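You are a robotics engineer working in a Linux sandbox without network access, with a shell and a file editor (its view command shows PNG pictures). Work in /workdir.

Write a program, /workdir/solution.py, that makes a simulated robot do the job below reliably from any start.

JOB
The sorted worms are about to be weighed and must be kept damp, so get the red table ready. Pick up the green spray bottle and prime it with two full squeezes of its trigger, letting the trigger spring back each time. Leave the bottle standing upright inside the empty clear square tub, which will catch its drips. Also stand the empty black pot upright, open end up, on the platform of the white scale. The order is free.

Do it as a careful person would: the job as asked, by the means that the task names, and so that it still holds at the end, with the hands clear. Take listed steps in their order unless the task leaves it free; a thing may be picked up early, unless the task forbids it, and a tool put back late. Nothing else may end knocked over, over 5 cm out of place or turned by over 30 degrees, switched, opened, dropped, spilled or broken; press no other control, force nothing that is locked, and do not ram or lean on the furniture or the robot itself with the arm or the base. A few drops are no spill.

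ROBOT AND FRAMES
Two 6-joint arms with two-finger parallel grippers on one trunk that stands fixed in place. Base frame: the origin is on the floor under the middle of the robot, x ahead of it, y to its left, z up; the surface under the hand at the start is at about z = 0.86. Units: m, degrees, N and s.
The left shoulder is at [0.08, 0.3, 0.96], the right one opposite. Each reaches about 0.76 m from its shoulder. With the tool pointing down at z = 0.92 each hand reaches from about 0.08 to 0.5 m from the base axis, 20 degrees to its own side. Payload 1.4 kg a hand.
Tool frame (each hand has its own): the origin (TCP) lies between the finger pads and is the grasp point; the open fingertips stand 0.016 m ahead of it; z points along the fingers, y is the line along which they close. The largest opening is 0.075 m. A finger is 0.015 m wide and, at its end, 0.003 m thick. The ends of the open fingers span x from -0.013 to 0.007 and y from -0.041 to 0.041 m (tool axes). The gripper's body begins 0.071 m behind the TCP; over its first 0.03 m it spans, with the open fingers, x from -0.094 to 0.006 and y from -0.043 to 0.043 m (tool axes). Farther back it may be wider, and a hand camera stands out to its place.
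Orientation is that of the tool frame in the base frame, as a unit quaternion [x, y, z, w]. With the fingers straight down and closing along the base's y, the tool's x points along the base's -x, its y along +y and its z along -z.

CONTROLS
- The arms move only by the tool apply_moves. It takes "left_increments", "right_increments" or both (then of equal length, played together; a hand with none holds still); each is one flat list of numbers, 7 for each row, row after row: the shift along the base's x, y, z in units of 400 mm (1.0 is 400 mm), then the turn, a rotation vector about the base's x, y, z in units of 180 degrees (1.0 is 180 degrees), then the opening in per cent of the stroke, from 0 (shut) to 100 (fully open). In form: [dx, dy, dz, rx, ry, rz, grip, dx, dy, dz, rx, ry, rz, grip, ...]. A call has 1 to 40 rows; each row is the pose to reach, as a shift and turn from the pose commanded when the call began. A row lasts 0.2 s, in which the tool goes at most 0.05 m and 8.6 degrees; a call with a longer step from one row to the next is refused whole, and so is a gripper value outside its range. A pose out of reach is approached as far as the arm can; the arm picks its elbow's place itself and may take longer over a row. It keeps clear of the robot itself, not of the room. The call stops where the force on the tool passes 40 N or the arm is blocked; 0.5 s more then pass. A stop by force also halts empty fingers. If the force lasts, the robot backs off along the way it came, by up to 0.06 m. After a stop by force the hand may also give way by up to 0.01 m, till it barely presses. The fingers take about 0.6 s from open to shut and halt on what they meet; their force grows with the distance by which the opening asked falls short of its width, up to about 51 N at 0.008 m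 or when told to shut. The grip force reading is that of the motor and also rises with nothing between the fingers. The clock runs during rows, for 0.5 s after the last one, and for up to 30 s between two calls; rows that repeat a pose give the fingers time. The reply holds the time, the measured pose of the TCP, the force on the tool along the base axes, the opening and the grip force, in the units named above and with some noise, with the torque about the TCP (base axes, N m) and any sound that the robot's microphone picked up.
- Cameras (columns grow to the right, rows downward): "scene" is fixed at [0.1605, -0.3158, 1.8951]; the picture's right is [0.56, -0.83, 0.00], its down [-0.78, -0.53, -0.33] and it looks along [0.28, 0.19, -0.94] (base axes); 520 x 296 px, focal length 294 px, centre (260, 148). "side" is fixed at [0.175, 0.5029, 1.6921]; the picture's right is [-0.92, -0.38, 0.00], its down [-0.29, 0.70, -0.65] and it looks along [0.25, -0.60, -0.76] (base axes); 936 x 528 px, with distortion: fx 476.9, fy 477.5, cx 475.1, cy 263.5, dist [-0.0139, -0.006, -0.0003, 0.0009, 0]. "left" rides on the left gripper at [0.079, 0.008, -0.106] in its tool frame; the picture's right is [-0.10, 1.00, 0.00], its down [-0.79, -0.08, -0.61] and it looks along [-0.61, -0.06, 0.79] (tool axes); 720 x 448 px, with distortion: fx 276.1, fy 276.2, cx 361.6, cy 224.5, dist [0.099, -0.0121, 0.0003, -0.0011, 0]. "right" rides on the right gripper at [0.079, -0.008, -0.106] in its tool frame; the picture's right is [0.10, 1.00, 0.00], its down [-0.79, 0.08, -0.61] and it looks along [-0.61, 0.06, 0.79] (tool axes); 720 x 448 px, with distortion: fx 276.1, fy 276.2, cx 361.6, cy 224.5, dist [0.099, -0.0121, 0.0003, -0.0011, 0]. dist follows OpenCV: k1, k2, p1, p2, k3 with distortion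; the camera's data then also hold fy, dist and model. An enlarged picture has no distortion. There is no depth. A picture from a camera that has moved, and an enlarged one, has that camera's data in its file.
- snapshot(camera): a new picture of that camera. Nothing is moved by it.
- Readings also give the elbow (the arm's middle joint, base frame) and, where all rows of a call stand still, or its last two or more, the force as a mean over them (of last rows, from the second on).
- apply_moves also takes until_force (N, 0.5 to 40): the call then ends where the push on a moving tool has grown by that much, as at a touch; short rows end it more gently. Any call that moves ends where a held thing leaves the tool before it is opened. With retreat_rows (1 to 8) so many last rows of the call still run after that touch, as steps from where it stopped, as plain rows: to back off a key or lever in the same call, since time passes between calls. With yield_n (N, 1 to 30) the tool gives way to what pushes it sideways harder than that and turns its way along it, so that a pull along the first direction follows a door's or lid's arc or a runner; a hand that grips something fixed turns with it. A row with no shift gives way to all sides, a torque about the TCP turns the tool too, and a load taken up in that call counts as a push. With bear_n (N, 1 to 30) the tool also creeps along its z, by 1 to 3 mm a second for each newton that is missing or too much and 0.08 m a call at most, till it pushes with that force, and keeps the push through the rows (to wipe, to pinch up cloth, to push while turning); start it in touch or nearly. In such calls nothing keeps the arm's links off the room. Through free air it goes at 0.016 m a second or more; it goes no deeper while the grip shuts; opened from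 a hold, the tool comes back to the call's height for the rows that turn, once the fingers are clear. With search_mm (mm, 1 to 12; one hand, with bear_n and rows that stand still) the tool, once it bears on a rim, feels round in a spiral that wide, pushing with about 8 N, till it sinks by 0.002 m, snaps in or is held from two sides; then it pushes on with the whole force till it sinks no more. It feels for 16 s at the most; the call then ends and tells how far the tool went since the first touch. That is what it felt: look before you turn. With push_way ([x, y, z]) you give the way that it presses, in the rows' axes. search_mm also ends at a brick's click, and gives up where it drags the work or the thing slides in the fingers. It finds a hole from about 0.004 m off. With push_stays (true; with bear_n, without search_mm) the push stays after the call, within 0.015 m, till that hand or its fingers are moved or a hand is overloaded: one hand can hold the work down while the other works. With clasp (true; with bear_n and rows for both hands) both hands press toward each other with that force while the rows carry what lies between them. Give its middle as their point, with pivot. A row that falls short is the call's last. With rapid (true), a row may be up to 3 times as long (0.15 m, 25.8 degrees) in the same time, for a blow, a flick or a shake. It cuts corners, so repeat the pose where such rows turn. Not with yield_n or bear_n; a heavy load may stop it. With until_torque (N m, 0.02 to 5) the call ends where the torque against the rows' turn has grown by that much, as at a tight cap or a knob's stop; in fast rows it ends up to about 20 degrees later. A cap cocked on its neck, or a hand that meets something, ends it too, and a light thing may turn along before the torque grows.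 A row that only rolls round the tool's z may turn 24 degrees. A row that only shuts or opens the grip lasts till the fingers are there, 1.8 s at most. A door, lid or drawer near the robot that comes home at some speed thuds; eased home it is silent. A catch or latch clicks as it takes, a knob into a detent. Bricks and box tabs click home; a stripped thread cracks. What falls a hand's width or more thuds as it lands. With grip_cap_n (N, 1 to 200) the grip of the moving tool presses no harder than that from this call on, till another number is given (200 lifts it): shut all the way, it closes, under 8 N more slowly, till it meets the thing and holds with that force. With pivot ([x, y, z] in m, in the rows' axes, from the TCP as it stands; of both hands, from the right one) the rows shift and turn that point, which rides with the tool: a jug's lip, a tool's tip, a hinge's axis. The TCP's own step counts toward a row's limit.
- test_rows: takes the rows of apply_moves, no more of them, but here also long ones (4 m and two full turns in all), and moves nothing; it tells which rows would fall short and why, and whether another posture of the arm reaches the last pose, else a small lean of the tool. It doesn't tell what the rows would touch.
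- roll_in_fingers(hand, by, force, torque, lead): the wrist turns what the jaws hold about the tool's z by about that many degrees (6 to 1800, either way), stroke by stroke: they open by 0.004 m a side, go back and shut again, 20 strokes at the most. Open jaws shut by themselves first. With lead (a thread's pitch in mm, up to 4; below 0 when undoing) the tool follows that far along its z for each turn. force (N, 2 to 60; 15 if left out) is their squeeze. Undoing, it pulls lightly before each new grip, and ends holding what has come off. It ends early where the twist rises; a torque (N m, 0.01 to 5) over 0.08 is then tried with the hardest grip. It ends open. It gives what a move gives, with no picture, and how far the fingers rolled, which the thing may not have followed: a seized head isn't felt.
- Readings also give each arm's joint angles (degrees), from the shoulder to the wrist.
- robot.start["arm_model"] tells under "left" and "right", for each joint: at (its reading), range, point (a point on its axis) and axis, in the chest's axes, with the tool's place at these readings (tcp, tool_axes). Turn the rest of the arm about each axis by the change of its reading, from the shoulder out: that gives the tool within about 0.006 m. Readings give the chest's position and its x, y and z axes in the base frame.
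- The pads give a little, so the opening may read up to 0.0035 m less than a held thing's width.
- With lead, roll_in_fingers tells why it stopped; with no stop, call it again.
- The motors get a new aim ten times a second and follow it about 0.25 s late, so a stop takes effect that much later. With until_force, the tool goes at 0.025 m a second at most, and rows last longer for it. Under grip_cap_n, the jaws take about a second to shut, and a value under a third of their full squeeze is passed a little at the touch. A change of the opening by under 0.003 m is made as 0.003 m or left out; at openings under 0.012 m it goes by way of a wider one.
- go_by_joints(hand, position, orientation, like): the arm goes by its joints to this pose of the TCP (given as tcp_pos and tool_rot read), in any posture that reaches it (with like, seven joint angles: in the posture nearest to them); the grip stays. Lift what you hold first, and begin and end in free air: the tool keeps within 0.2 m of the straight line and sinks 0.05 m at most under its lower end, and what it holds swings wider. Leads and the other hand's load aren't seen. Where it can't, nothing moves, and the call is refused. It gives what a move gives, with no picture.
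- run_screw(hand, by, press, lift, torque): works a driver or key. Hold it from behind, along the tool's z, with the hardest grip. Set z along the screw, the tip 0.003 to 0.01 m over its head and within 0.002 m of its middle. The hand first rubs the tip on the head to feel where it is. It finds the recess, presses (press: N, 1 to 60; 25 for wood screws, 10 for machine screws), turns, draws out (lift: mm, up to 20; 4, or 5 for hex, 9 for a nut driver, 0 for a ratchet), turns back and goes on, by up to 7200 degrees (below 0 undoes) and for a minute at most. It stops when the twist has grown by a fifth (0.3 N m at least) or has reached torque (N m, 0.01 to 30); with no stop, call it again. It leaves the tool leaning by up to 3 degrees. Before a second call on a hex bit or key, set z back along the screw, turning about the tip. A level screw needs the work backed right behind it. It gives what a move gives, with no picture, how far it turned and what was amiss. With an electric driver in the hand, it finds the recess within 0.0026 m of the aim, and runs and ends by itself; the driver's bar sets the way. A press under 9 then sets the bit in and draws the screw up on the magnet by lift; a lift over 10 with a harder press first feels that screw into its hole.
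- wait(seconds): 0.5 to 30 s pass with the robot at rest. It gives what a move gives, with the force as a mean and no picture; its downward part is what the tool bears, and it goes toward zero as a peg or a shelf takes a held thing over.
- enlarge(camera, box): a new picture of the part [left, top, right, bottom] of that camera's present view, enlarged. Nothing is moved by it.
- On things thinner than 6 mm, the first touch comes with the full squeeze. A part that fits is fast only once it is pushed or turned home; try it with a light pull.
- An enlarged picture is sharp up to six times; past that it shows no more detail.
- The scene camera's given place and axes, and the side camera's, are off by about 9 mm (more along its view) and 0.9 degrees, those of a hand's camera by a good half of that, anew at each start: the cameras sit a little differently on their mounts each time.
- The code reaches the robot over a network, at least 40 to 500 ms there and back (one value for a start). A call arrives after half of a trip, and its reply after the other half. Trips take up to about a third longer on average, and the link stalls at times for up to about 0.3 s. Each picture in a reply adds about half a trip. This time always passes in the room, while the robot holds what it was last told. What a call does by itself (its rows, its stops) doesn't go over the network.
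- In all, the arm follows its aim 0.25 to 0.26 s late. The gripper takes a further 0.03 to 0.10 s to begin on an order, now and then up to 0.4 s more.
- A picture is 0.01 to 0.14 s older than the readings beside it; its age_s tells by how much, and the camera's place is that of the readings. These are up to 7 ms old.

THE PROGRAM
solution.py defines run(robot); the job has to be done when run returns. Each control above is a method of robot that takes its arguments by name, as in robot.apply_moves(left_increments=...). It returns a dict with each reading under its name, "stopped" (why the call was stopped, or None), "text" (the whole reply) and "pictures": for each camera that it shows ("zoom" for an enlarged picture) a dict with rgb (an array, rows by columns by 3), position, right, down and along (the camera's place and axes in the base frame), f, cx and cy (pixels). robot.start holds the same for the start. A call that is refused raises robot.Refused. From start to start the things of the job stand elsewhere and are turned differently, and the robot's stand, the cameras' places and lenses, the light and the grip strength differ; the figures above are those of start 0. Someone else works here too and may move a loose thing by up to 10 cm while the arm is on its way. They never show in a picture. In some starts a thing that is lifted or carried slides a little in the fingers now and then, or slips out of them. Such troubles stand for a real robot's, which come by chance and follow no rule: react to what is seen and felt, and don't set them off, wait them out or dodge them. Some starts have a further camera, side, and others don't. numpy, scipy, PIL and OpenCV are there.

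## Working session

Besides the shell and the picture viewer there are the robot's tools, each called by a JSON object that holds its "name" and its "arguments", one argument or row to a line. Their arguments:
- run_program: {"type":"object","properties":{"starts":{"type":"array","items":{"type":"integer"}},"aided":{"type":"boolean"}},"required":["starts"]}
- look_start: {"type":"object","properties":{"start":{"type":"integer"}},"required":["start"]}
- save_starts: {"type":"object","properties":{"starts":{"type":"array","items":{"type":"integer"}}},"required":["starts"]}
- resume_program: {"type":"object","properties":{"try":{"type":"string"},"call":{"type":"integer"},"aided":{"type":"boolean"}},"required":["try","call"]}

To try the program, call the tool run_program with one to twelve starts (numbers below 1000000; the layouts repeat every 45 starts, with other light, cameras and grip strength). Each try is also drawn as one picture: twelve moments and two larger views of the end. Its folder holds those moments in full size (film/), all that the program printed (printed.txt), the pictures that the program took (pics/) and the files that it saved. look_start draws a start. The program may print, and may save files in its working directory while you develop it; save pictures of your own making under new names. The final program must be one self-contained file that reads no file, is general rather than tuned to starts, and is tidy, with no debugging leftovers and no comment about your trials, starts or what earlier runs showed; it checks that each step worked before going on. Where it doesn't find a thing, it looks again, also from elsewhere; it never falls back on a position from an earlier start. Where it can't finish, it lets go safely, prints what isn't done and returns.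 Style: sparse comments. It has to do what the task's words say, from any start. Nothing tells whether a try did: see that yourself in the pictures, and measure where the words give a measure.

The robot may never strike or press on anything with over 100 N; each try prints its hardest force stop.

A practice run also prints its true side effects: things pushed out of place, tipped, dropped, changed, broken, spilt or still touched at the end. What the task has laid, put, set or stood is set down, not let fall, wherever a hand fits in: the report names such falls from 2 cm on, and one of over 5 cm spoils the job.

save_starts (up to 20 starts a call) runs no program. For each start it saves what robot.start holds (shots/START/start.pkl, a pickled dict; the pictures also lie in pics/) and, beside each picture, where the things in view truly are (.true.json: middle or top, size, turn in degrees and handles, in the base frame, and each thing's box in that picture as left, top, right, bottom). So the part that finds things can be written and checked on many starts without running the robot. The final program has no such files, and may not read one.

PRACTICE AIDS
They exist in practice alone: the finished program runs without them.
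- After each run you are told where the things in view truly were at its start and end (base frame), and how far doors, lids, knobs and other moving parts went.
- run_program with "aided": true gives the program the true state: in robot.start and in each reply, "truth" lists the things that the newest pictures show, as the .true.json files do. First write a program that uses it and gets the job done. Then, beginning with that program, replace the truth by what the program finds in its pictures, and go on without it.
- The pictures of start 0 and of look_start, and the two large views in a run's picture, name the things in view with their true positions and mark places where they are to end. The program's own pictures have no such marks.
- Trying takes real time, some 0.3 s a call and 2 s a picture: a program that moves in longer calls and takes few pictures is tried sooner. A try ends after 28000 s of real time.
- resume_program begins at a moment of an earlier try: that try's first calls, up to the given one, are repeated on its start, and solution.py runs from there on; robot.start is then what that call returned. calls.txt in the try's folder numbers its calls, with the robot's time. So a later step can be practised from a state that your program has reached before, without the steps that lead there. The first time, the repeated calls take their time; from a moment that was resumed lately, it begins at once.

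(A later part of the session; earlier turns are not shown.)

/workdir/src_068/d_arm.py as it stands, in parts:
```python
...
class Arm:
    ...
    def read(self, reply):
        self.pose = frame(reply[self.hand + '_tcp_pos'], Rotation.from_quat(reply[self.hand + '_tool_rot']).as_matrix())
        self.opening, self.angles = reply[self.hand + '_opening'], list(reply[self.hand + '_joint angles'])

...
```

```bash
cd /workdir && cat src/g_job.py
```

```text
# ---------------------------------------------------------------- the job

# held: the thing's true place in the tool frame; seen: the place that the hand's camera gives it; origin: where it stood.
Load = namedtuple('Load', 'arm name grasp held seen origin')


class Job:
    def __init__(self, robot):
        self.robot = robot
        self.left, self.right = self.arms = Arm(robot, 'left'), Arm(robot, 'right')
        self.left.partner, self.right.partner = self.right, self.left
        self.lookouts = [Lookout(robot, camera) for camera in ('scene', 'side') if camera in robot.start['pictures']]
        self.where, self.sightings, self.lost, self.slipped = {}, {}, set(NAMES), set()
        self.squeezes, self.load, self.stuck = 0, None, 0
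        for name in NAMES:
            rough = [Sighting(*found, lookout) for lookout in self.lookouts
                     for found in lookout.candidates(name, *WORKSPACE, TABLE)[:1] if found[1] > THINGS[name].match]
            if rough:
                self.where[name] = agreed(rough)

    def observe(self, *names, anchor=None, lookouts=None):
        """Finds things anew, in agreement with an anchor thing whose place a hand knows; gives those not seen."""
        found = {name: [] for name in names}
        for lookout in lookouts or self.lookouts:
            lookout.refresh()
            if anchor:
                lookout.align(anchor, self.where[anchor], self.load is None)
            for name in names:
                sighting = self.seek(lookout, name)
                if sighting:
                    found[name].append(sighting)
                    lookout.last[name] = sighting
        self.sightings.update({name: found[name] for name in names if found[name]})
        self.where.update({name: agreed(sightings) for name, sightings in self.sightings.items()})
        DBG('observe', self.where, {k: len(v) for k, v in found.items()})
        return {name for name in names if not found[name]}

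    def seek(self, lookout, name):
        """A sighting of a thing; far from its last place only a clear one counts."""
        covers = self.covers(name)
        if name in self.lost:
            return lookout.find(name, covers)
        last = self.where[name]
        near = lookout.find(name, covers, last, self.level(name, last), self.load is not None)
        far = None if near else lookout.find(name, covers)
        return far if far and far.match > THINGS[name].match + 0.2 else near

    def seek_fallen_pot(self):
        """Takes the pot to lie on its side if that fits the pictures clearly better."""
        upright, near = ([], None) if 'pot' in self.lost else (self.sightings['pot'], self.where['pot'])
        found = filter(None, (lookout.find('fallen pot', (), near) for lookout in self.lookouts))
        fallen = [sighting._replace(pose=sighting.pose @ LYING) for sighting in found]
        if max(map(second, fallen), default=0) > max(map(second, upright), default=0) + 0.1:
            self.sightings['pot'], self.where['pot'] = fallen, agreed(fallen)
            self.lost.discard('pot')
        DBG('fallen', [s.match for s in fallen], [s.match for s in upright])

    def covers(self, name):
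        """What may hide a thing or be taken for it: other things, and the arm that holds one."""
        others = {'scale': ('bottle', 'pot', 'tub'), 'tub': ('bottle', 'pot')}.get(name, ())
        covers = [(apply(self.where[other], THINGS[other].shape.points), 0.008) for other in others if other not in self.lost]
        if self.load:
            arm = self.load.arm
            bones = arm.skeleton(arm.joints(arm.pose)[0])
            hand = np.vstack([bones[2:], apply(arm.pose, HAND_BALLS[:, :3])])
            covers += [(bones[:2], 0.04), (bones[1:3], 0.04), (hand, 0.025)]
        return covers

    def survey(self):
        """Finds all things; what the fixed cameras miss is sought with the hands' cameras."""
        for lookout in self.lookouts:
            lookout.realign()
        self.lost = self.observe(*NAMES)
        if 'pot' in self.lost | self.slipped:
            self.seek_fallen_pot()
        for name, support in (('bottle', 'tub'), ('pot', 'scale')):
            if name not in self.lost and self.level(name, self.where[name]) > TABLE:
                self.lost.discard(support)
        for arm in self.arms:
            for swing in (-35, -5, 25):
                if self.lost:
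                    arm.travel(arm.stance(swing, 0.17, 60), obstacles(self.where))
                    self.lost = self.observe(*self.lost, lookouts=[Lookout(self.robot, arm.hand)])
            self.park(arm)

    def level(self, name, T):
        """The height at which a thing would stand at T."""
        if name == 'pot' and 'scale' in self.where and apart(T, self.where['scale']) < 0.1:
            return TABLE + PLATFORM[2]
        if name == 'bottle' and 'tub' in self.where and apart(T, self.where['tub']) < 0.08:
            return TABLE + TUB_FLOOR
        return TABLE

    def stood(self, name, T):
        return standing(*T[:2, 3], bearing(T[:, 0]), self.level(name, T))

    def upright(self, name, T, pivot):
        """A standing thing's pose without the lean that a hand's camera gives it."""
        return T if on_side(T) else self.stood(name, about(pivot, from_rotvec(np.cross(T[:3, 2], UP))) @ T)

    def sight(self, arm, name, grasp, spread):
        T = track(arm.look(), name, self.where[name], spread, grasp.pose[:3, 3])
        if T is None:
            raise Setback(f'the {arm.hand} camera does not see the {name} where it was')
        self.sightings.pop(name, None)
        self.where[name] = T
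        return T

    def first_look(self, arm, name, grasp):
        """Looks at a thing from a safe distance, from about where the hand will come; gives the pose seen."""
        T, blocks = self.where[name] @ grasp.pose, obstacles(self.where)
        middle, points = self.where[name][:3, 3], apply(self.where[name], THINGS[name].shape.points)
        off, options = wrap(heading_of(T) - bearing(middle - arm.base)), []
        changes = itertools.product((0, 0.25, 0.5, 1), (-0.03, 0, 0.03, 0.06), (0, 0.04, 0.08), (0, 12, 24, 36))
        for ease, closer, higher, dip in changes:
            P = about(middle, spin('z', -ease * off)) @ stand_off(T, grasp, (grasp.far[0] - closer, grasp.far[1] + higher))
            P = P @ frame(R=spin('y', dip))
            if arm.room(P) > 4:
                tight = 5 * ramp(arm.gap(P, blocks), 0.055, 0.01) + 6 * ramp(arm.sees(P, points), 0.9, 0.1)
                if name == 'pot':  # seen edge-on, its rim is like any level line
                    tight += 3 * ramp((P @ arm.mount)[2, 3] - points[:, 2].max(), 0.07, 0.02)
                options.append((ease + 15 * abs(closer) + 8 * higher + dip / 40 + tight, P))
        if not options:
            raise Setback(f'no place from which to look at the {name}')
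        arm.travel(by_cost(options)[0][1], blocks)
        seen = self.sight(arm, name, grasp, FAR)
        self.where[name] = self.upright(name, seen, (seen @ grasp.pose)[:3, 3])
        self.observe(anchor=name)
        return seen

    def approach(self, arm, name, grasp, seen):
        """Brings the open hand close before a thing that its camera has seen."""
        arm.grip = 100 * grasp.opening / STROKE
        arm.travel(stand_off(seen @ grasp.pose, grasp), obstacles(self.where))
        self.where[name] = seen
        for _ in range(3):
            near = stand_off(self.sight(arm, name, grasp, NEAR) @ grasp.pose, grasp)
            strayed = norm(offset(arm.pose, near)[:3])
            arm.settle(near, 0.003)
            if strayed < 0.02:
                break

    def close_in(self, arm, name, grasp):
        """Brings the open fingers round a thing, guided by the hand's camera."""
        arm.at_work, blocks = grasp, obstacles(self.where, name)
        for _ in range(4):
            T = self.where[name] @ grasp.pose
            unturned = frame(T[:3, 3], arm.goal[:3, :3])  # the hand does not follow a turning thing into its neighbour
            arm.settle(unturned if arm.gap(T, blocks) < min(0.012, arm.gap(unturned, blocks)) else T)
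            error = offset(arm.pose, self.sight(arm, name, grasp, CLOSE) @ grasp.pose)
            DBG('grasp error', error[:3] * 1000, np.degrees(error[3:]))
            if norm(error[:3]) < 0.0035:
                return
        if norm(error[:3]) > 0.007:
            raise Setback(f'the {arm.hand} hand does not get to its place on the {name}')

    def take(self, name, choose):
        """Grasps a thing in the way that choose gives as (cost, arm, grasp), asking again after a first look."""
        arm = None
        for _ in range(4):
            looker, (_, arm, grasp) = arm, choose()
            if arm is None:
                if looker:
                    raise Setback(f'no grasp of the {name} is in reach')
                arm, grasp = nearest_grasp(self.arms, self.where[name], GRASPS[name])
            if arm is looker:
                break
            if looker:
                self.park(looker)
            with arm.attempt(self.where[name] @ grasp.pose):
                seen = self.first_look(arm, name, grasp)
        DBG('take', name, arm.hand, grasp)
        with arm.attempt(self.where[name] @ grasp.pose):
            self.approach(arm, name, grasp, seen)
            self.close_in(arm, name, grasp)
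            seen = self.where[name]
            origin = self.upright(name, seen, arm.pose[:3, 3])
            self.load, self.stuck = Load(arm, name, grasp, inv(arm.pose) @ origin, inv(arm.pose) @ seen, origin), 0
            arm.set_grip(0, GRIP[name])
            DBG('shut', arm.opening)
            self.check_load()
        arm.load = placed(self.load.held, THINGS[name].balls)

    def check_load(self):
        """Sees that the hold is still good for carrying; if not, the thing is set down and taken anew."""
        self.track_load()
        DBG('slid', (inv(self.load.seen)[:3, 3] - self.load.grasp.pose[:3, 3]) * 1000)
        if inv(self.load.seen)[2, 3] > self.load.grasp.pose[2, 3] + LEEWAY:
            raise Setback(f'the {self.load.name} has slid in the fingers')

    def track_load(self):
        """Looks at what the hand holds and takes note of how it sits."""
        arm, name, grasp, held, seen, _ = self.load
        if arm.opening < grasp.width[0]:
            arm.unload()
            raise Setback(f'the {name} is not in the hand')
        view, pivot = arm.look(), inv(seen)[:3, 3]
        T = track(view, name, arm.pose @ seen, HELD, pivot)
        good = T is not None and arm.opening <= grasp.width[1]
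        if T is None:  # it may have stayed on the table while the hand rose
            T = track(view, name, self.stood(name, arm.pose @ seen), FAR, pivot)
        if T is not None:
            now = inv(arm.pose) @ T
            DBG('load', arm.opening, (pivot - inv(now)[:3, 3]) * 1000, np.degrees(offset(arm.pose @ seen, T)[3:]))
            self.load = self.load._replace(held=now @ inv(seen) @ held, seen=now)
            self.where[name] = arm.pose @ self.load.held
        if not good:
            raise Setback(f'the {name} is not held well')

    def slide(self, T):
        """Draws the load over the table with most of its weight taken, and tells whether there was a way for that."""
        arm, name = self.load[:2]
        goal, blocks = T @ inv(self.load.held), obstacles(self.where, name)
        if not arm.route(arm.goal, goal, blocks, arm.load, level=True):
            return False
        arm.travel(goal, blocks, weight=0.65 * THINGS[name].weight, level=True)
        self.check_load()
        return True

    def carry(self, T):
        arm, name = self.load[:2]
        arm.travel(T @ inv(self.load.held), obstacles(self.where, name), weight=THINGS[name].weight)
        self.where[name] = arm.pose @ self.load.held

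    def hold_at(self, T, within):
        """Trims the load's place to a pose close by, and gives the distance left."""
        arm, name = self.load[:2]
        left = arm.settle(T @ inv(self.load.held), within)
        self.where[name] = arm.pose @ self.load.held
        return left

    def best_target(self, targets, sliding=False):
        arm, name, grasp, held = self.load[:4]
        yaw = bearing(self.where[name][:, 0])
        options = by_cost((cost + 0.003 * abs(wrap(bearing(T[:, 0]) - yaw)), T) for cost, T in targets)
        target = best_place(arm, name, grasp, held, self.where, options, sliding)[1]
        if target is None:
            arm.misses.append(arm.pose)
            raise Setback(f'no place in reach for the {name}')
        return target

    def put_on(self, support, targets, above):
        """Carries the load over the best of targets(), sees that the support is still there, and sets it down."""
        name = self.load.name
        self.observe(support, anchor=name)
        for _ in range(4):
            target = self.best_target(targets())
            self.carry(shifted(target, above * UP))
            self.track_load()
            if name == 'bottle' and any(lookout.confirms(support, self.covers(support)) for lookout in self.lookouts):
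                break
            self.observe(support, anchor=name)
            hovering, target = target, self.best_target(targets())
            if apart(hovering, target) < 0.035:
                break
        self.hold_at(shifted(target, above * UP), 0.006)
        for _ in range(3):
            self.bring_low(target)
            self.track_load()
            DBG('low', apart(self.where[name], target))
            if apart(self.where[name], target) < 0.012:
                break
        self.put_down(target)

    def bring_low(self, T):
        if self.hold_at(shifted(T, 0.02 * UP), 0.004) > 0.025:
            raise Setback(f'the {self.load.name} does not come down')

    def put_down(self, T):
        arm, name = self.load[:2]
        if self.where[name][2, 3] > T[2, 3] + 0.024:
            self.hold_at(shifted(T, 0.02 * UP), 0.004)
        arm.lower(T @ inv(self.load.held))
        self.where[name], self.load = T, None
        self.slipped.discard(name)
        self.withdraw(arm)

    def park(self, arm, others=NO_BALLS):
        if arm.goal is not arm.home:
            if not arm.calibrated or arm.route(arm.goal, arm.home, obstacles(self.where), others=others) is None:
                arm.rise(obstacles(self.where))
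            arm.travel(arm.home, obstacles(self.where), others)
            DBG('parked', arm.hand, offset(arm.aim, arm.pose)[:3] * 1000)
            if norm(offset(arm.aim, arm.pose)[:3]) > 0.02:
                arm.resume()
        if not arm.calibrated:
            arm.calibrate()

    def withdraw(self, arm, others=NO_BALLS):
        """Opens the hand, backs it away from its work and parks it."""
        if arm.at_work:
            grasp, arm.at_work = arm.at_work, None
            arm.set_grip(grasp.opening)
            arm.unload()
            DBG('let go', offset(arm.goal, arm.pose)[:3] * 1000)
            arm.play([stand_off(arm.goal, grasp)])
        arm.grip = 100
        self.park(arm, others)

    def free_hands(self):
        """Parks both hands; what is held is set down first."""
        self.stuck += 1
        if self.load and (self.stuck > 5 or not len(self.load.arm.load)):
            self.slipped.add(self.load.name)
            self.load = None
        holder = self.load and self.load.arm
        for arm in self.arms:
            if arm is not holder:
                self.withdraw(arm, holder.balls(holder.pose) if holder else NO_BALLS)
        if holder:
            self.set_aside()

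    def set_aside(self):
        """Sets the load down on a free spot, or straight down if it hangs low or no other way has worked."""
        arm, name = self.load[:2]
        T = self.where[name] = arm.pose @ self.load.held
        target = self.load.origin if on_side(T) else self.stood(name, T)
        if T[2, 3] > target[2, 3] + 0.015 and self.stuck <= 2:
            target = self.load.origin
            with suppress(Setback):
                target = self.best_target([(cost, standing(x, y, yaw)) for cost, x, y in free_spots(self.where, name)
                                           for yaw in range(0, 360, 15)])
            self.carry(shifted(target, 0.03 * UP))
            self.bring_low(target)
        self.put_down(target)

    def turn_bottle(self):
        """Slides and turns the bottle toward where the right hand can take its head from behind."""
        self.observe('scale', 'tub', anchor='bottle')
        target = self.best_target(turning_targets(self.right, self.where), sliding=True)
        self.load.arm.misses.append(self.load.arm.pose)  # so that a turn that gains nothing is not repeated
        if not self.slide(target):
            self.carry(shifted(target, 0.03 * UP))
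            self.check_load()
        self.put_down(target)

    def squeeze(self, pinch):
        """Pulls the trigger home and lets it spring back; a pull that clicked counts even if the fingers then slip off."""
        try:
            self.left.set_grip(0)
        finally:
            full = self.left.clicked or pinch.width[0] < self.left.opening < pinch.width[1]
            self.squeezes += full
            DBG('squeezed', self.left.opening, self.left.clicked)
        self.left.set_grip(STROKE)
        if not full:
            raise Setback('the trigger did not go all the way')

    def prime(self):
        """Holds the bottle up with the right hand and works its trigger with the left."""
        left, right = self.arms
        self.observe('scale', 'tub', anchor='bottle')
        _, T, pinch = priming_place(left, right, self.load.held, self.where)
        if T is None:
            raise Setback('no place where both hands reach the bottle')
        self.slide(standing(*T[:2, 3], bearing(T[:, 0])))
        self.carry(T)
        self.check_load()
        self.hold_at(T, 0.006)
        others = right.balls(right.pose)
        left.travel(stand_off(self.where['bottle'] @ pinch.pose, pinch, pinch.far), obstacles(self.where), others)
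        left.settle(stand_off(self.sight(left, 'bottle', pinch, FAR) @ pinch.pose, pinch, (0.045, 0)), 0.003)
        self.sight(left, 'bottle', pinch, NEAR)
        while self.squeezes < 2:
            self.close_in(left, 'bottle', pinch)
            self.squeeze(pinch)
        self.withdraw(left, others)
        self.check_load()

    def bottle_grasp(self):
        """The right hand's hold for priming if that is easy, else a grasp with which to turn the bottle."""
        holds = ways_to_take([self.right], self.where, 'bottle', HOLDS)
        if holds and holds[0][0] < (2.5 if self.right.goal is self.right.home else 3.5):
            return holds[0]
        return best_transfer(self.arms, self.where, 'bottle', turning_targets(self.right, self.where), True)

    def tend_bottle(self):
        self.take('bottle', self.bottle_grasp)
        if self.load.arm is self.left or not any(self.load.grasp is hold for hold in HOLDS):
            self.turn_bottle()
            return
        if self.squeezes < 2:
            self.prime()
        self.put_on('tub', lambda: tub_targets(self.where), TUB_HEIGHT + 0.025)

    def right_pot(self):
        """Lifts the pot from its side and turns it upright in the air."""
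        arm, held = self.load.arm, self.load.held
        self.carry(shifted(self.where['pot'], 0.11 * UP))
        upright = (frame(arm.goal[:3, 3], spin('z', yaw) @ held[:3, :3].T) for yaw in range(0, 360, 15))
        self.carry(max(upright, key=arm.room) @ held)

    def tend_pot(self):
        self.take('pot', lambda: best_transfer(self.arms, self.where, 'pot', platform_targets(self.where), False))
        if on_side(self.where['pot']):
            self.right_pot()
        else:
            self.carry(shifted(self.where['pot'], 0.035 * UP))
        self.check_load()
        self.put_on('scale', lambda: platform_targets(self.where), 0.038)

    def left_to_do(self):
        """(words, action) of each step that is not done; the action is None where its things were not found."""
        bottle, pot = (not self.lost & pair for pair in ({'bottle', 'tub'}, {'pot', 'scale'}))
        in_tub = bottle and self.level('bottle', self.where['bottle']) > TABLE
        off_centre = pot and abs(apply(inv(self.where['scale']), self.where['pot'][:3, 3]) - PLATFORM)
        on_scale = pot and not on_side(self.where['pot']) and off_centre[0] < 0.052 and off_centre[1] < 0.022
        steps = [(self.squeezes >= 2, 'prime the bottle', self.tend_bottle if bottle else None),
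                 (in_tub and 'bottle' not in self.slipped, 'stand the bottle in the tub', self.tend_bottle if bottle else None),
                 (on_scale and 'pot' not in self.slipped, 'stand the pot on the scale', self.tend_pot if pot else None)]
        return [(words, action) for done, words, action in steps if not done]


def run(robot):
    job, tries = Job(robot), Counter()
    for _ in range(30):
        try:
            job.free_hands()
            job.survey()
            action = next((action for _, action in job.left_to_do() if action and tries[action] < 12), None)
            if action is None:
                break
            tries[action] += 1
            action()
        except (Setback, robot.Refused) as setback:
            print('Setback:', setback)
    with suppress(Setback):
        job.free_hands()
    if job.lost:
        print('Not found:', ', '.join(sorted(job.lost)))
    undone = [words for words, _ in job.left_to_do()]
    print('Not done: ' + ', '.join(undone) if undone else 'The job is done.')
```

```bash
cd /workdir && cp -r src src_072 && python3 build.py && python3 -c "import ast;ast.parse(open('solution.py').read())" && wc -l solution.py && cat st.sh && cat x_pot.py x_topple.py && cat src/d_arm.py
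```

```text
1584 solution.py
#!/bin/bash
for r in runs/$1_*; do echo "${r#runs/} $(grep 'take \|^Setback\|resume\|Traceback' $r/log.txt | grep -v resume | sed 's/Setback: stopped in \(row [0-9]*\).*left the tool.*/SLIP \1/; s/Setback: the//' | awk '{ if ($2=="take") printf "%s%s%s,%s ", substr($4,1,1),substr($3,1,1),substr($5,4,2),$6; else printf "[%s] ", substr($0,1,60)}') | $(tail -1 $r/log.txt | cut -c1-30)"; done
CANDS=[(32,.02,.031,18),(22,.030,.027,10),(22,.030,.027,17),(22,.024,.026,26),(16,.024,.022,10),(16,.024,.022,3),(16,.029,.023,14),(16,.029,.023,7)]
_out=[]
def _run(robot):
    job=Job(robot); job.free_hands(); job.survey()
    def truth(arm):
        r=robot.snapshot(camera=arm.hand)
        t=[t for t in r['truth'] if t['name']=='black pot']
        return (np.array(t[0]['centre']),t[0]['tilt']) if t else (np.zeros(3),-1)
    for c in CANDS:
        grasps=list(rim_grasps(*c,0))
        try:
            def choose():
                w=ways_to_take([job.left],job.where,'pot',grasps)
                w=[x for x in w if abs(wrap(heading_of(job.where['pot']@x[2].pose)-bearing(job.where['pot'][:3,3]-job.left.base)))<25]
                return w[0] if w else (0,None,None)
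            job.take('pot',choose); arm=job.load.arm; g=job.load.grasp
            o0=arm.opening; c0,t0=truth(arm); p0=arm.pose; s0=inv(job.load.seen)[:3,3]-g.pose[:3,3]; seen0=job.load.seen
            job.carry(shifted(job.where['pot'],0.04*UP)); job.track_load()
            c1,t1=truth(arm); s1=inv(job.load.seen)[:3,3]-g.pose[:3,3]
            rel=(c1-c0-(arm.pose[:3,3]-p0[:3,3]))@spin('z',heading_of(p0))*1000
            side=np.sign((inv(p0)@job.load.origin)[1,3]+.03*0)
            _out.append(f"{c[0]},{c[2]*1000:.0f},{c[3]} open {o0*1000:.1f}>{arm.opening*1000:.1f} tilt {t0}>{t1} rel {rel.round()} seen dz {s0[2]*1000:.0f}>{s1[2]*1000:.0f} turn {np.degrees(norm(offset(seen0,job.load.seen)[3:])):.0f}")
            job.put_down(job.load.origin)
        except Setback as e:
            _out.append(f'{c} {e}')
            job.free_hands()
        job.observe('pot')
_run2=run
def run(robot):
    _run2(robot); print('\n'.join(_out))

_todo=Job.left_to_do
def _only_pot(self): return [s for s in _todo(self) if 'pot' in s[0]]
Job.left_to_do=_only_pot
_tend=Job.tend_pot
def _topple(self):
    if getattr(self,'toppled',False): return _tend(self)
    rng=np.random.default_rng(int(self.robot.start['pictures']['scene']['rgb'].sum()))
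    self.take('pot', lambda: best_transfer(self.arms, self.where, 'pot', platform_targets(self.where), False))
    self.toppled=True; arm,held=self.load.arm,self.load.held
    self.carry(shifted(self.where['pot'],.09*UP))
    here=self.where['pot']; blocks=obstacles(self.where,'pot'); plat=self.where['scale'][:3,3]
    A=rng.choice([0,20,160,180,205,270,300,335])
    for k in range(6000):
        a=A+rng.normal(0,5+k/100); spot=here[:3,3]+rng.uniform(0,.7)*(plat-here[:3,3])+rng.normal(0,.03,3); spot[0]=max(spot[0],.47)
        T=frame(spot,spin('z',a)@spin('y',80-k/100*(k<2500)-25*(k>=2500))@spin('z',rng.uniform(0,360)))
        T=shifted(T,(TABLE+.025-apply(T,POT.points)[:,2].min())*UP); P=T@inv(held)
        if arm.room(P)>10 and arm.gap(P,blocks)>.03 and clearance(placed(T,THINGS['pot'].balls),blocks)>.015 and norm(offset(arm.goal,P)[3:])<1.9 and T[0,3]+.12*T[0,2]>.44: break
    DBG('TOPPLE toward',a,T,k)
    self.carry(shifted(T,.03*UP)); self.carry(T); arm.set_grip(.05); arm.unload()
    arm.play([shifted(arm.goal,.05*T[:3,2]+.02*UP)]); arm.at_work=None; self.robot.wait(seconds=2)
    raise Setback('toppled on purpose')
Job.tend_pot=_topple

# ---------------------------------------------------------------- the arms

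class Setback(Exception):
    """A step did not work out and has to be planned anew."""


# Spheres (x, y, z, radius) in the tool frame: wrist motor, camera and its rod, rail, open fingers.
HAND_BALLS = np.array(
    [[-0.044, 0, -0.125, 0.04], [0.079, 0, -0.115, 0.022], [0.04, 0, -0.115, 0.012], [0.01, 0, -0.115, 0.012]]
    + [[x, y, -0.083, 0.03] for x in (-0.018, -0.07) for y in (-0.035, 0.035)]
    + [[x, side * 0.037, z, r] for side in (-1, 1)
       for x, z, r in ((-0.003, 0.005, 0.012), (-0.012, -0.018, 0.021), (-0.022, -0.045, 0.03))])
NO_BALLS = np.zeros((0, 4))
STROKE, FULL_GRIP = 0.075, 200
GIVE = np.degrees(1 / np.array([80, 80, 10]))  # degrees per N m of shoulder, elbow and wrist


def placed(T, balls):
    return np.column_stack([apply(T, balls[:, :3]), balls[:, 3]])


def clearance(balls, blocks):
    """The least gap between spheres and upright blocks (pose, half x, half y, rounding, height)."""
    gaps = [1.0]
    for T, half_x, half_y, rounding, height in blocks:
        local = apply(inv(T), balls[:, :3])
        flat = norm(np.maximum(np.abs(local[:, :2]) - [half_x, half_y], 0), axis=1) - rounding
        above = local[:, 2] - height
        outside = np.hypot(np.maximum(flat, 0), np.maximum(above, 0)) + np.minimum(np.maximum(flat, above), 0)
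        gaps.append((outside - balls[:, 3]).min(initial=1.0))
    return min(gaps)


def spacing(a, b):
    return (norm(a[:, None, :3] - b[:, :3], axis=2) - a[:, None, 3] - b[:, 3]).min(initial=1.0)


def heading_of(T):
    return bearing(T[:, 2] + T[:, 0] * T[2, 2])


class Arm:
    """One arm: its kinematics, its moves and its camera."""

    def __init__(self, robot, hand):
        self.robot, self.hand, self.side = robot, hand, 1 if hand == 'left' else -1
        start = robot.start
        model, chest = start['arm_model'][hand], frame(start['chest position'], np.array(start['chest axes']).T)
        points, tcp, axes = apply(chest, model['point']), apply(chest, model['tcp']), np.array(model['tool_axes'])
        wrist = points[6] + axes[2] * ((points[5] - points[6]) @ axes[2])
        upper, fore = points[3] - points[1], points[4] - points[3]
        self.base = np.r_[points[0, :2], points[1, 2]]
        self.shoulder = norm(points[1, :2] - points[0, :2])
        self.links = np.array([norm(upper), norm(fore), norm(wrist - points[4])])
        self.tool = axes @ (tcp - wrist)
        bend = np.degrees(np.arccos(upper @ fore / norm(upper) / norm(fore))) - model['at'][3]
        spans = np.array(model['range'])
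        self.limits = np.array([[-140, 140], spans[1], [0, spans[3, 1] + bend], spans[4] - bend, spans[5] - 90, spans[6]])
        self.read(start)
        self.aim = self.goal = self.pose
        self.grip, self.trim, self.misses = 100, np.zeros(6), []
        self.calibrated = self.clicked = False
        self.partner = self.at_work = None
        self.unload()
        picture = start['pictures'][hand]
        self.mount, self.mount_error = inv(self.pose) @ camera_pose(picture), np.eye(4)
        self.field = 0.85 * np.array([picture['cx'], picture['cy']]) / picture['f']
        self.home = self.stance(80, 0.18, 30)

    def read(self, reply):
        self.pose = frame(reply[self.hand + '_tcp_pos'], Rotation.from_quat(reply[self.hand + '_tool_rot']).as_matrix())
        self.opening, self.angles = reply[self.hand + '_opening'], list(reply[self.hand + '_joint angles'])

    def joints(self, T):
        """The joint angles for a pose, and the room left to the nearest limit (degrees, or mm of reach)."""
        upper, fore, last = self.links
        wrist = apply(T, -self.tool) - self.base
        swing = bearing(wrist)
        along = spin('z', -swing) @ T[:3, 2]
        yaw, lean = np.arcsin(np.clip(along[1], -1, 1)), np.arctan2(along[0], along[2])
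        lean += 2 * np.pi * (lean < -1)
        out, up = norm(wrist[:2]) - self.shoulder - last * np.sin(lean), wrist[2] - last * np.cos(lean)
        stretch = np.hypot(out, up)
        elbow = np.arccos(np.clip((stretch ** 2 - upper ** 2 - fore ** 2) / (2 * upper * fore), -1, 1))
        lift = np.arctan2(out, up) - np.arctan2(fore * np.sin(elbow), upper + fore * np.cos(elbow))
        q = np.r_[swing, np.degrees([lift, elbow, lean - lift - elbow, yaw]), 0]
        q[5] = bearing((spin('z', swing) @ spin('y', np.degrees(lean)) @ spin('x', -q[4])).T @ T[:3, 0])
        room = np.minimum(q - self.limits[:, 0], self.limits[:, 1] - q)
        room[2] = min((upper + fore - stretch) * 1000, self.limits[2, 1] - q[2])
        return q, room.min()

    def skeleton(self, q):
        """Shoulder, elbow and the two wrist joints."""
        leans = np.radians(np.cumsum(q[1:4]))
        steps = np.column_stack([np.sin(leans), np.zeros(3), np.cos(leans)]) * self.links[:, None]
        return np.cumsum(np.vstack([[self.shoulder, 0, 0], steps]), axis=0) @ spin('z', q[0]).T + self.base

    def room(self, *poses):
        return min(self.joints(T)[1] for T in poses)

    def within_reach(self, T):
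        """The nearest pose that the joints allow."""
        (q, room), least_bend = self.joints(T), 14 if len(self.load) else 8.5
        if room >= 1.5 and q[2] >= least_bend:
            return T
        inward = (self.base - self.skeleton(q)[2]) * [1, 1, 0.3]
        for _ in range(150):
            if q[2] >= least_bend:
                break
            T = shifted(T, 0.001 * inward / norm(inward))
            q = self.joints(T)[0]
        return self.tool_at(q)

    def tool_at(self, q):
        q = np.clip(q, self.limits[:, 0] + 1.5, self.limits[:, 1] - 1.5)
        R = spin('z', q[0]) @ spin('y', q[1:4].sum()) @ spin('x', -q[4]) @ spin('z', q[5])
        return frame(self.skeleton(q)[3] + R @ self.tool, R)

    def sag(self, T):
        """The degrees by which shoulder, elbow and wrist give for each newton of load."""
        q = self.joints(T)[0]
        return GIVE * ((T[:3, 3] - self.skeleton(q)[:3]) @ spin('z', q[0])[:, 0])

    def braced(self, T, weight):
        """The aim from which the soft joints sag to a pose under a weight."""
        T = self.within_reach(T)
        return self.tool_at(self.joints(T)[0] - np.r_[0, weight * self.sag(T), 0, 0])

    def burden(self, T, weight):
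        """The cost of resting at a pose with a weight; an arm whose wrist sags too far counts as blocked."""
        sag = weight * self.sag(T)[2]
        return np.inf if sag > 7 else ramp(sag, 5.5, 7) ** 2

    def stance(self, swing, height, pitch):
        return frame(self.base + spin('z', swing * self.side) @ [0.32, 0, height], pointing(swing * self.side, pitch))

    def balls(self, T):
        q = self.joints(T)[0]
        bones = self.skeleton(q)
        links = [bones[i] + (bones[i + 1] - bones[i]) * t
                 for i, shares in enumerate(((0.2, 0.45, 0.7), (0, 0.25, 0.5, 0.75), (0, 1))) for t in shares]
        motor = bones[3] + 0.06 * spin('z', q[0]) @ spin('y', q[1:4].sum() - 90) @ UP
        return np.vstack([np.column_stack([links + [motor], np.full(10, 0.045)]), placed(T, HAND_BALLS)])

    def gap(self, T, blocks, others=NO_BALLS, table=TABLE):
        """The least gap from the arm to the blocks, the table, the lamps overhead and other spheres."""
        balls = self.balls(T)
        overhead = np.hypot(np.maximum(0.55 - balls[:, 0], 0), np.maximum(1.385 - balls[:, 2], 0)) - balls[:, 3]
        return min((balls[:, 2] - balls[:, 3]).min() - table, overhead.min(), clearance(balls, blocks), spacing(balls, others))

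    def sees(self, T, points):
        """The share of the points that the hand's camera has in view."""
        local = apply(inv(T @ self.mount), points)
        return (np.abs(local[:, :2]) < self.field * local[:, 2:]).all(1).mean()

    def play(self, poses, step=0.012, weight=None):
        """Eases through poses by about step a row; another weight is taken up or handed over on the first leg."""
        marks = [self.goal] + poses
        weights = [self.weight] + [self.weight if weight is None else weight] * len(poses)
        changes = [offset(A, B) for A, B in zip(marks, marks[1:])]
        lengths = np.cumsum([0] + [max(norm(change[:3]), 0.28 * norm(change[3:]), 1.5 * step * abs(gain)) + 1e-6
                                   for change, gain in zip(changes, np.diff(weights))])
        count = min(int(lengths[-1] / step) + 1, 36 if len(self.load) else 120)
        speeds = np.convolve(np.ones(count), np.ones(min(count + 1, 5 if len(self.load) else 3)))
        rows = [self.aim]
        for length in np.cumsum(speeds) / speeds.sum() * lengths[-1]:
            at = np.interp(length, lengths, range(len(marks)))
            i = min(int(at), len(changes) - 1)
            T = moved(moved(marks[i], changes[i] * (at - i)), self.trim)
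            start, end = rows[-1], self.braced(T, np.interp(length, lengths, weights))
            change = offset(start, end)
            bend = 0 if len(self.load) else abs(self.joints(end)[0] - self.joints(start)[0])[:4].max()
            parts = int(max(norm(change[:3]) / 0.045, np.degrees(norm(change[3:])) / 8, bend / (250 * step))) + 1
            rows += [moved(start, change * (k + 1) / parts) for k in range(parts)]
        self.goal, self.weight = poses[-1], weights[-1]
        for i in range(1, len(rows), 40):
            self.send(rows[i:i + 40])

    def send(self, rows, **options):
        numbers = [[*(offset(self.aim, T) / np.repeat([0.4, np.pi], 3)), self.grip] for T in rows]
        try:
            reply = self.robot.apply_moves(**{self.hand + '_increments': np.ravel(numbers).tolist()}, **options)
        except self.robot.Refused as refusal:
            self.regain()
            raise Setback(f'a move was refused: {refusal}') from None
        self.read(reply)
        LOG(self, rows, reply)
        self.aim, self.clicked = rows[-1], 'click' in reply['text']
        if reply['stopped']:
            if 'left the tool' in reply['stopped']:
                self.unload()
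            self.regain()
            raise Setback(reply['stopped'])
        if not len(self.load) and norm(offset(self.aim, self.pose)[:3]) > 0.05:
            self.regain()
            raise Setback(f'the {self.hand} arm did not follow')

    @contextmanager
    def attempt(self, T):
        """Notes a grasp pose as a miss if the work on it fails, so that another is preferred next time."""
        try:
            yield
        except Setback:
            self.misses.append(T)
            raise

    def unload(self):
        self.load, self.weight = NO_BALLS, 0.0

    def regain(self):
        """A stop leaves the robot's aims for both arms unknown, so they are set anew."""
        self.goal, self.trim, self.aim = self.pose, np.zeros(6), self.braced(self.pose, self.weight)
        self.partner.resume()
        self.resume()

    def resume(self):
        elbow_up = np.add(self.angles, [0, 0, 0, 30, 0, 0, 0]).tolist()
        with suppress(self.robot.Refused):
            self.read(self.robot.go_by_joints(hand=self.hand, position=self.aim[:3, 3].tolist(), like=elbow_up,
                                              orientation=Rotation.from_matrix(self.aim[:3, :3]).as_quat().tolist()))
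            DBG('resume', self.hand, offset(self.aim, self.pose)[:3] * 1000)

    def set_grip(self, opening, force=FULL_GRIP):
        self.grip = 100 * opening / STROKE
        self.send([self.aim] * 3, grip_cap_n=force)

    def settle(self, T, within=0.002):
        """Goes straight to a pose and trims the aim until the readings agree with it; gives the distance left."""
        goal = self.within_reach(T)
        for _ in range(9):
            self.play([goal])
            if self.joints(goal)[0][2] < 25:
                self.send([self.aim] * 4)  # the outstretched arm takes longer to come to rest
            error = offset(self.pose, goal)
            trim = self.trim + error * np.repeat([0.9, 0.6], 3)
            if norm(error[:3]) < within and np.degrees(norm(error[3:])) < 1.5 or norm(trim[:3]) > 0.035:
                break
            self.trim = trim
        return norm(offset(self.pose, T)[:3])

    def arc(self, A, B):
        """Poses from A to B that swing about the arm's base and turn about the vertical."""
        ends = []
        for T in (A, B):
            v = T[:3, 3] - self.base
            ends.append(np.array([norm(v[:2]), bearing(v), v[2], bearing(v) + wrap(heading_of(T) - bearing(v))]))
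        rest = spin('z', -ends[0][3]) @ A[:3, :3]
        change = to_rotvec(spin('z', -ends[1][3]) @ B[:3, :3] @ rest.T)
        dr, db, dz, dh = ends[1] - ends[0]
        length = norm([dr, np.radians(db) * max(ends[0][0], ends[1][0]), dz])
        count = int(max(length, 0.28 * np.hypot(np.radians(dh), norm(change))) / 0.025) + 1
        poses = []
        for t in np.arange(1, count + 1) / count:
            radius, swing, height, heading = ends[0] + (ends[1] - ends[0]) * t
            spot = self.base + spin('z', swing) @ [radius, 0, height]
            poses.append(frame(spot, spin('z', heading) @ from_rotvec(change * t) @ rest))
        return poses

    def sweep(self, A, B):
        """Poses from A to B between which the joints turn evenly."""
        ends = [self.joints(self.within_reach(T))[0] for T in (A, B)]
        count = int(norm((ends[1] - ends[0]) / [2.5, 2.5, 3.5, 5, 6, 6])) + 1
        return [self.tool_at(q) for q in np.linspace(*ends, count + 1)[1:]]

    def raised(self, T, z, inward):
        """The pose lifted to a height and drawn in toward the base, as far as it takes to reach it."""
        out = (T[:3, 3] - self.base) * [1, 1, 0]
        for pull in np.arange(inward, norm(out) - 0.24, 0.02).tolist() + [norm(out) - 0.3]:
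            via = shifted(T, max(z - T[2, 3], 0) * UP - pull * out / norm(out))
            if self.room(via) > 3:
                return via
        return shifted(T, max(z - T[2, 3], 0) * UP)

    def waypoints(self, start, goal, loaded, level):
        """The straight way to a pose, then ways round the side (with a load) and over the top."""
        yield [start, goal]
        if loaded:
            straight = self.arc(start, goal)
            across = np.cross(UP, goal[:3, 3] - start[:3, 3] + 1e-6)
            for by, share in itertools.product((0.03, -0.03, 0.06, -0.06, 0.1, -0.1), (0.25, 0.5, 0.75)):
                yield [start, shifted(straight[int(share * len(straight))], by * across / norm(across)), goal]
            for rise, share, inward in itertools.product(() if level else (0, 0.03, 0.06, 0.1), (0, 0.3, 0.6), (0, 0.04)):
                foot, z = straight[int(share * len(straight))] if share else start, max(start[2, 3], goal[2, 3]) + rise
                foot = shifted(foot, (start[2, 3] - foot[2, 3]) * UP)
                yield [start, foot, self.raised(foot, z, inward), self.raised(goal, z, 0), goal]
        for z, inward in itertools.product(() if level else (1.06, 1.12, 1.17, 1.22, 1.26), (0, 0.1)):
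            yield [start, self.raised(start, z, inward), self.raised(goal, z, inward), goal]

    def route(self, start, goal, blocks, load=NO_BALLS, others=NO_BALLS, level=False):
        """The clearest way between two poses that keeps a load low, or None."""
        def gap(T):
            return min(self.gap(T, blocks, others, 0 if level else TABLE), clearance(placed(T, load), blocks))

        best, ends, slope = (np.inf, None), (gap(start) - 0.004, gap(goal) - 0.004), 0.004 if level else 0.002
        legs = [self.arc] if len(load) else [self.arc, self.sweep]
        for marks, leg in itertools.product(self.waypoints(start, goal, len(load), level), legs):
            wanted = [T for A, B in zip(marks, marks[1:]) for T in leg(A, B)]
            path = [self.within_reach(T) for T in wanted]
            if level and any(norm(offset(A, B)) > 0.03 for A, B in zip(wanted, path)):
                continue
            gaps, q = np.array([gap(T) for T in path]), np.array([self.joints(T)[0] for T in [start] + path])
            jumps, stretch = np.abs(np.diff(q, axis=0)).max(), np.maximum(min(q[0, 2], q[-1, 2], 20) - q[:, 2], 0).sum()
            tight = (np.maximum((0.035 if len(load) else 0.05) - gaps, 0) ** 2).sum() + 1e-3 * max(jumps - 15, 0)
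            tight += 0 if len(load) else 2e-5 * stretch
            cost = tight + 2e-5 * len(path) + (len(load) > 0) * 1.5e-3 * sum(max(T[2, 3] - start[2, 3], 0) for T in path)
            steps = np.arange(len(path))
            needed = np.minimum(ends[0] + slope * steps, ends[1] + slope * steps[::-1]).clip(None, 4 * slope)
            if (gaps > needed).all() and cost < best[0]:
                best = cost, path
                if tight == 0 and (level or not len(load)):
                    break
        return best[1]

    def travel(self, goal, blocks, others=NO_BALLS, weight=None, level=False):
        """Goes to a pose by a clear way, first taking up a weight if one is given."""
        start = self.goal if level or weight in (None, self.weight) else shifted(self.goal, 0.012 * UP)
        path = self.route(start, goal, blocks, self.load, others, level)
        if path is None:
            raise Setback(f'the {self.hand} arm has no clear way')
        self.trim = np.zeros(6)
        self.play([start] + path + [goal], 0.014 if level else 0.02 if len(self.load) else 0.035, weight)

    def rise(self, blocks):
        """Lifts the hand from among the things along the clearest way, and straight out of one that it is in."""
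        def way(drift):
            marks = [self.goal]
            for z in np.arange(self.goal[2, 3] + 0.03, 1.13, 0.03):
                spot = self.goal[:3, 3] + drift * min(z - self.goal[2, 3], 0.1) + (z - self.goal[2, 3]) * UP
                across = np.cross(UP, spot - self.base)
                leaning = (frame(spot, from_rotvec(-lean * across / norm(across)) @ self.goal[:3, :3])
                           for lean in np.arange(0, 1.4, 0.05))
                marks.append(next((T for T in leaning if self.room(T) > 3), marks[-1]))
            return marks[1:] or marks

        blocks = [block for block in blocks if clearance(np.array([[*self.goal[:3, 3], 0]]), [block]) > 0]
        drifts = [np.zeros(3)] + [slope * spin('z', a)[:, 0] for slope in (0.2, 0.45) for a in range(0, 360, 45)]
        path = min(map(way, drifts), key=lambda poses: sum(max(0.04 - self.gap(T, blocks), 0) ** 2 for T in poses))
        self.play(path, 0.025)

    def lower(self, T):
        """Brings the load down from just above a pose until its support has taken the weight."""
        self.play([T], 0.005)
        self.play([shifted(T, -0.006 * UP)], 0.005, 0.0)
        for _ in range(6):
            DBG('lower', (self.goal[2, 3] - T[2, 3]) * 1000, offset(T, self.pose)[:3] * 1000, np.degrees(offset(T, self.pose)[3:]))
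            if self.pose[2, 3] - self.goal[2, 3] > 0.014:
                break
            self.play([shifted(self.goal, -0.008 * UP)], 0.005)
        self.play([self.pose])

    def look(self):
        reply = self.robot.snapshot(camera=self.hand)
        LOG(self, None, reply)
        picture = reply['pictures'][self.hand]
        self.pose = camera_pose(picture) @ inv(self.mount)
        view = View(picture, camera_pose(picture) @ self.mount_error)
        view.maps[WHITE][:] = 0.7  # against the room's walls, white tells nothing
        return view

    def calibrate(self):
        """Finds from the outline of its open fingers how the camera really sits."""
        views = [View(self.robot.start['pictures'][self.hand]), self.look()]
        for view in views:
            view.pose = np.eye(4)
        outline = [np.array(line) * [1, self.side, 1] / 1000 for line in FINGER_OUTLINE]
        fingers = Shape(lines=[(apply(inv(self.mount), line), ANY) for line in outline])
        starts = [frame(shift) for shift in grid(0.007, 0.007, (-0.012, 0, 0.012))]
        T, match = best_fit(fingers, views, starts, (0.004, 0.004, 0.008, 0.4, 0.4, 0.4), 0.006, np.eye(4))
        DBG('calibrate', self.hand, match, T[:3, 3] * 1000)
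        self.mount_error, self.calibrated = inv(T) if match > 0.4 else np.eye(4), True
```

{"name": "run_program", "arguments": {
  "starts": [223,183,134,211,178,177]
}}

```text
start 223: the program ran to its end; ended at 513 s after 294 calls; force stops 0; side effects: none; picture: runs/072_start223/film.png
truly, at the start (base frame, m): water mister middle [0.71, -0.11, 0.972], turned -92.0 degrees; water mister trigger middle [0.711, -0.079, 1.04], turned to -0.0 degrees (shut 0.0, open 20.0); weigh tub top [0.504, -0.191, 0.864], turned -31.0 degrees; black pot middle [0.485, 0.377, 0.936], turned 115.0 degrees; scale platform top [0.757, 0.077, 0.889], turned 100.0 degrees; clear weighing tub middle [0.504, -0.191, 0.899], turned -31.0 degrees
truly, at the end (base frame, m): water mister middle [0.508, -0.173, 0.976], turned -118.0 degrees; water mister trigger middle [0.522, -0.146, 1.044], turned to -0.0 degrees (shut 0.0, open 20.0); black pot middle [0.775, 0.074, 0.966], turned 114.0 degrees; scale platform top [0.757, 0.077, 0.889], turned 100.0 degrees
truly, parts that move: water mister trigger turns from 0 (shut) to 20 (open) degrees: -0 at the start, -0 to 20 on the way, -0 at the end; scale power key slides from 0 (shut) to 2 (open) mm: -0 at the start, -0 to -0 on the way, -0 at the end; tare key slides from 0 (shut) to 2 (open) mm: -0 at the start, -0 to -0 on the way, -0 at the end; small lamp turns from -30 (shut) to 30 (open) degrees: 0 at the start, 0 to 0 on the way, 0 at the end
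The job is done.

start 183: the program ran to its end; ended at 501 s after 290 calls; force stops 0; side effects: none; picture: runs/072_start183/film.png
truly, at the start (base frame, m): water mister middle [0.744, -0.107, 0.972], turned 8.0 degrees; water mister trigger middle [0.713, -0.111, 1.04], turned to -0.0 degrees (shut 0.0, open 20.0); weigh tub top [0.462, -0.33, 0.864], turned -96.0 degrees; black pot middle [0.383, 0.167, 0.936], turned 9.0 degrees; scale platform top [0.652, 0.076, 0.889], turned 98.0 degrees; clear weighing tub middle [0.462, -0.33, 0.899], turned -96.0 degrees
truly, at the end (base frame, m): water mister middle [0.471, -0.347, 0.976], turned -140.0 degrees; water mister trigger middle [0.495, -0.328, 1.044], turned to -0.0 degrees (shut 0.0, open 20.0); black pot middle [0.658, 0.076, 0.966], turned 34.0 degrees
truly, parts that move: water mister trigger turns from 0 (shut) to 20 (open) degrees: -0 at the start, -0 to 20 on the way, -0 at the end; scale power key slides from 0 (shut) to 2 (open) mm: -0 at the start, -0 to -0 on the way, -0 at the end; small lamp turns from -30 (shut) to 30 (open) degrees: 0 at the start, 0 to 0 on the way, 0 at the end; tare key slides from 0 (shut) to 2 (open) mm: -0 at the start, -0 to -0 on the way, -0 at the end
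The job is done.

start 134: the program ran to its end; ended at 473 s after 247 calls; force stops 0; side effects: none; picture: runs/072_start134/film.png
truly, at the start (base frame, m): water mister middle [0.671, -0.084, 0.972], turned 109.0 degrees; water mister trigger middle [0.681, -0.113, 1.04], turned to -0.0 degrees (shut 0.0, open 20.0); weigh tub top [0.481, -0.261, 0.864], turned 132.0 degrees; black pot middle [0.451, 0.362, 0.936], turned 146.0 degrees; scale platform top [0.772, 0.118, 0.889], turned 155.0 degrees; clear weighing tub middle [0.481, -0.261, 0.899], turned 132.0 degrees; tare key middle [0.737, 0.236, 0.882], slid to -0.0 (shut 0.0, open 0.002); scale middle [0.782, 0.139, 0.875], turned 155.0 degrees
truly, at the end (base frame, m): water mister middle [0.486, -0.248, 0.976], turned -139.0 degrees; water mister trigger middle [0.509, -0.228, 1.044], turned to -0.0 degrees (shut 0.0, open 20.0); black pot middle [0.754, 0.139, 0.966], turned 166.0 degrees; scale platform top [0.772, 0.118, 0.889], turned 155.0 degrees
truly, parts that move: water mister trigger turns from 0 (shut) to 20 (open) degrees: -0 at the start, -0 to 20 on the way, -0 at the end; tare key slides from 0 (shut) to 2 (open) mm: -0 at the start, -0 to -0 on the way, -0 at the end; scale power key slides from 0 (shut) to 2 (open) mm: -0 at the start, -0 to -0 on the way, -0 at the end; small lamp turns from -30 (shut) to 30 (open) degrees: 0 at the start, 0 to 0 on the way, 0 at the end; small lamp knob turns from 0 (shut) to 90 (open) degrees: 90 at the start, 90 to 90 on the way, 90 at the end
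The job is done.

start 211: the program ran to its end; ended at 398 s after 251 calls; force stops 0; side effects: none; picture: runs/072_start211/film.png
truly, at the start (base frame, m): water mister middle [0.711, -0.038, 0.972], turned 161.0 degrees; water mister trigger middle [0.74, -0.047, 1.04], turned to -0.0 degrees (shut 0.0, open 20.0); weigh tub top [0.523, -0.24, 0.864], turned 1.0 degrees; black pot middle [0.617, 0.332, 0.936], turned 166.0 degrees; scale platform top [0.5, 0.068, 0.889], turned 89.0 degrees; clear weighing tub middle [0.523, -0.24, 0.899], turned 1.0 degrees; tare key middle [0.593, 0.148, 0.882], slid to -0.0 (shut 0.0, open 0.002); scale middle [0.523, 0.068, 0.875], turned 89.0 degrees; scale power key middle [0.591, -0.014, 0.882], slid to -0.0 (shut 0.0, open 0.002)
truly, at the end (base frame, m): water mister middle [0.53, -0.239, 0.976], turned -138.0 degrees; water mister trigger middle [0.552, -0.219, 1.044], turned to -0.0 degrees (shut 0.0, open 20.0); weigh tub top [0.523, -0.24, 0.864], turned 1.0 degrees; black pot middle [0.489, 0.073, 0.966], turned 151.0 degrees
truly, parts that move: water mister trigger turns from 0 (shut) to 20 (open) degrees: -0 at the start, -0 to 20 on the way, -0 at the end; tare key slides from 0 (shut) to 2 (open) mm: -0 at the start, -0 to -0 on the way, -0 at the end; scale power key slides from 0 (shut) to 2 (open) mm: -0 at the start, -0 to -0 on the way, -0 at the end; small lamp turns from -30 (shut) to 30 (open) degrees: 0 at the start, 0 to 0 on the way, 0 at the end; small lamp knob turns from 0 (shut) to 90 (open) degrees: 90 at the start, 90 to 90 on the way, 90 at the end
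The job is done.

start 178: the program ran to its end; ended at 353 s after 242 calls; force stops 0; side effects: none; picture: runs/072_start178/film.png
truly, at the start (base frame, m): water mister middle [0.71, -0.11, 0.972], turned -92.0 degrees; water mister trigger middle [0.711, -0.079, 1.04], turned to -0.0 degrees (shut 0.0, open 20.0); weigh tub top [0.504, -0.191, 0.864], turned -31.0 degrees; black pot middle [0.485, 0.377, 0.936], turned 115.0 degrees; scale platform top [0.757, 0.077, 0.889], turned 100.0 degrees; clear weighing tub middle [0.504, -0.191, 0.899], turned -31.0 degrees
truly, at the end (base frame, m): water mister middle [0.486, -0.169, 0.976], turned -126.0 degrees; water mister trigger middle [0.504, -0.145, 1.044], turned to -0.0 degrees (shut 0.0, open 20.0); black pot middle [0.769, 0.083, 0.966], turned 151.0 degrees
truly, parts that move: water mister trigger turns from 0 (shut) to 20 (open) degrees: -0 at the start, -0 to 20 on the way, -0 at the end; scale power key slides from 0 (shut) to 2 (open) mm: -0 at the start, -0 to -0 on the way, -0 at the end; tare key slides from 0 (shut) to 2 (open) mm: -0 at the start, -0 to -0 on the way, -0 at the end; small lamp turns from -30 (shut) to 30 (open) degrees: 0 at the start, 0 to 0 on the way, 0 at the end
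The job is done.

start 177: the program ran to its end; ended at 534 s after 285 calls; force stops 0; side effects: none; picture: runs/072_start177/film.png
truly, at the start (base frame, m): water mister middle [0.668, -0.107, 0.972], turned -67.0 degrees; water mister trigger middle [0.656, -0.079, 1.04], turned to -0.0 degrees (shut 0.0, open 20.0); weigh tub top [0.5, -0.358, 0.864], turned -9.0 degrees; black pot middle [0.525, 0.303, 0.936], turned -59.0 degrees; scale platform top [0.765, 0.174, 0.889], turned -6.0 degrees; clear weighing tub middle [0.5, -0.358, 0.899], turned -9.0 degrees; scale power key middle [0.675, 0.091, 0.882], slid to -0.0 (shut 0.0, open 0.002)
truly, at the end (base frame, m): water mister middle [0.507, -0.362, 0.976], turned -152.0 degrees; water mister trigger middle [0.534, -0.348, 1.044], turned to -0.0 degrees (shut 0.0, open 20.0); weigh tub top [0.501, -0.358, 0.864], turned -9.0 degrees; black pot middle [0.742, 0.17, 0.966], turned -111.0 degrees; scale platform top [0.765, 0.174, 0.889], turned -6.0 degrees
truly, parts that move: water mister trigger turns from 0 (shut) to 20 (open) degrees: -0 at the start, -0 to 20 on the way, -0 at the end; scale power key slides from 0 (shut) to 2 (open) mm: -0 at the start, -0 to -0 on the way, -0 at the end; tare key slides from 0 (shut) to 2 (open) mm: -0 at the start, -0 to -0 on the way, -0 at the end; small lamp turns from -30 (shut) to 30 (open) degrees: 0 at the start, 0 to 0 on the way, 0 at the end; small lamp knob turns from 0 (shut) to 90 (open) degrees: 90 at the start, 90 to 90 on the way, 90 at the end
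The job is done.
```

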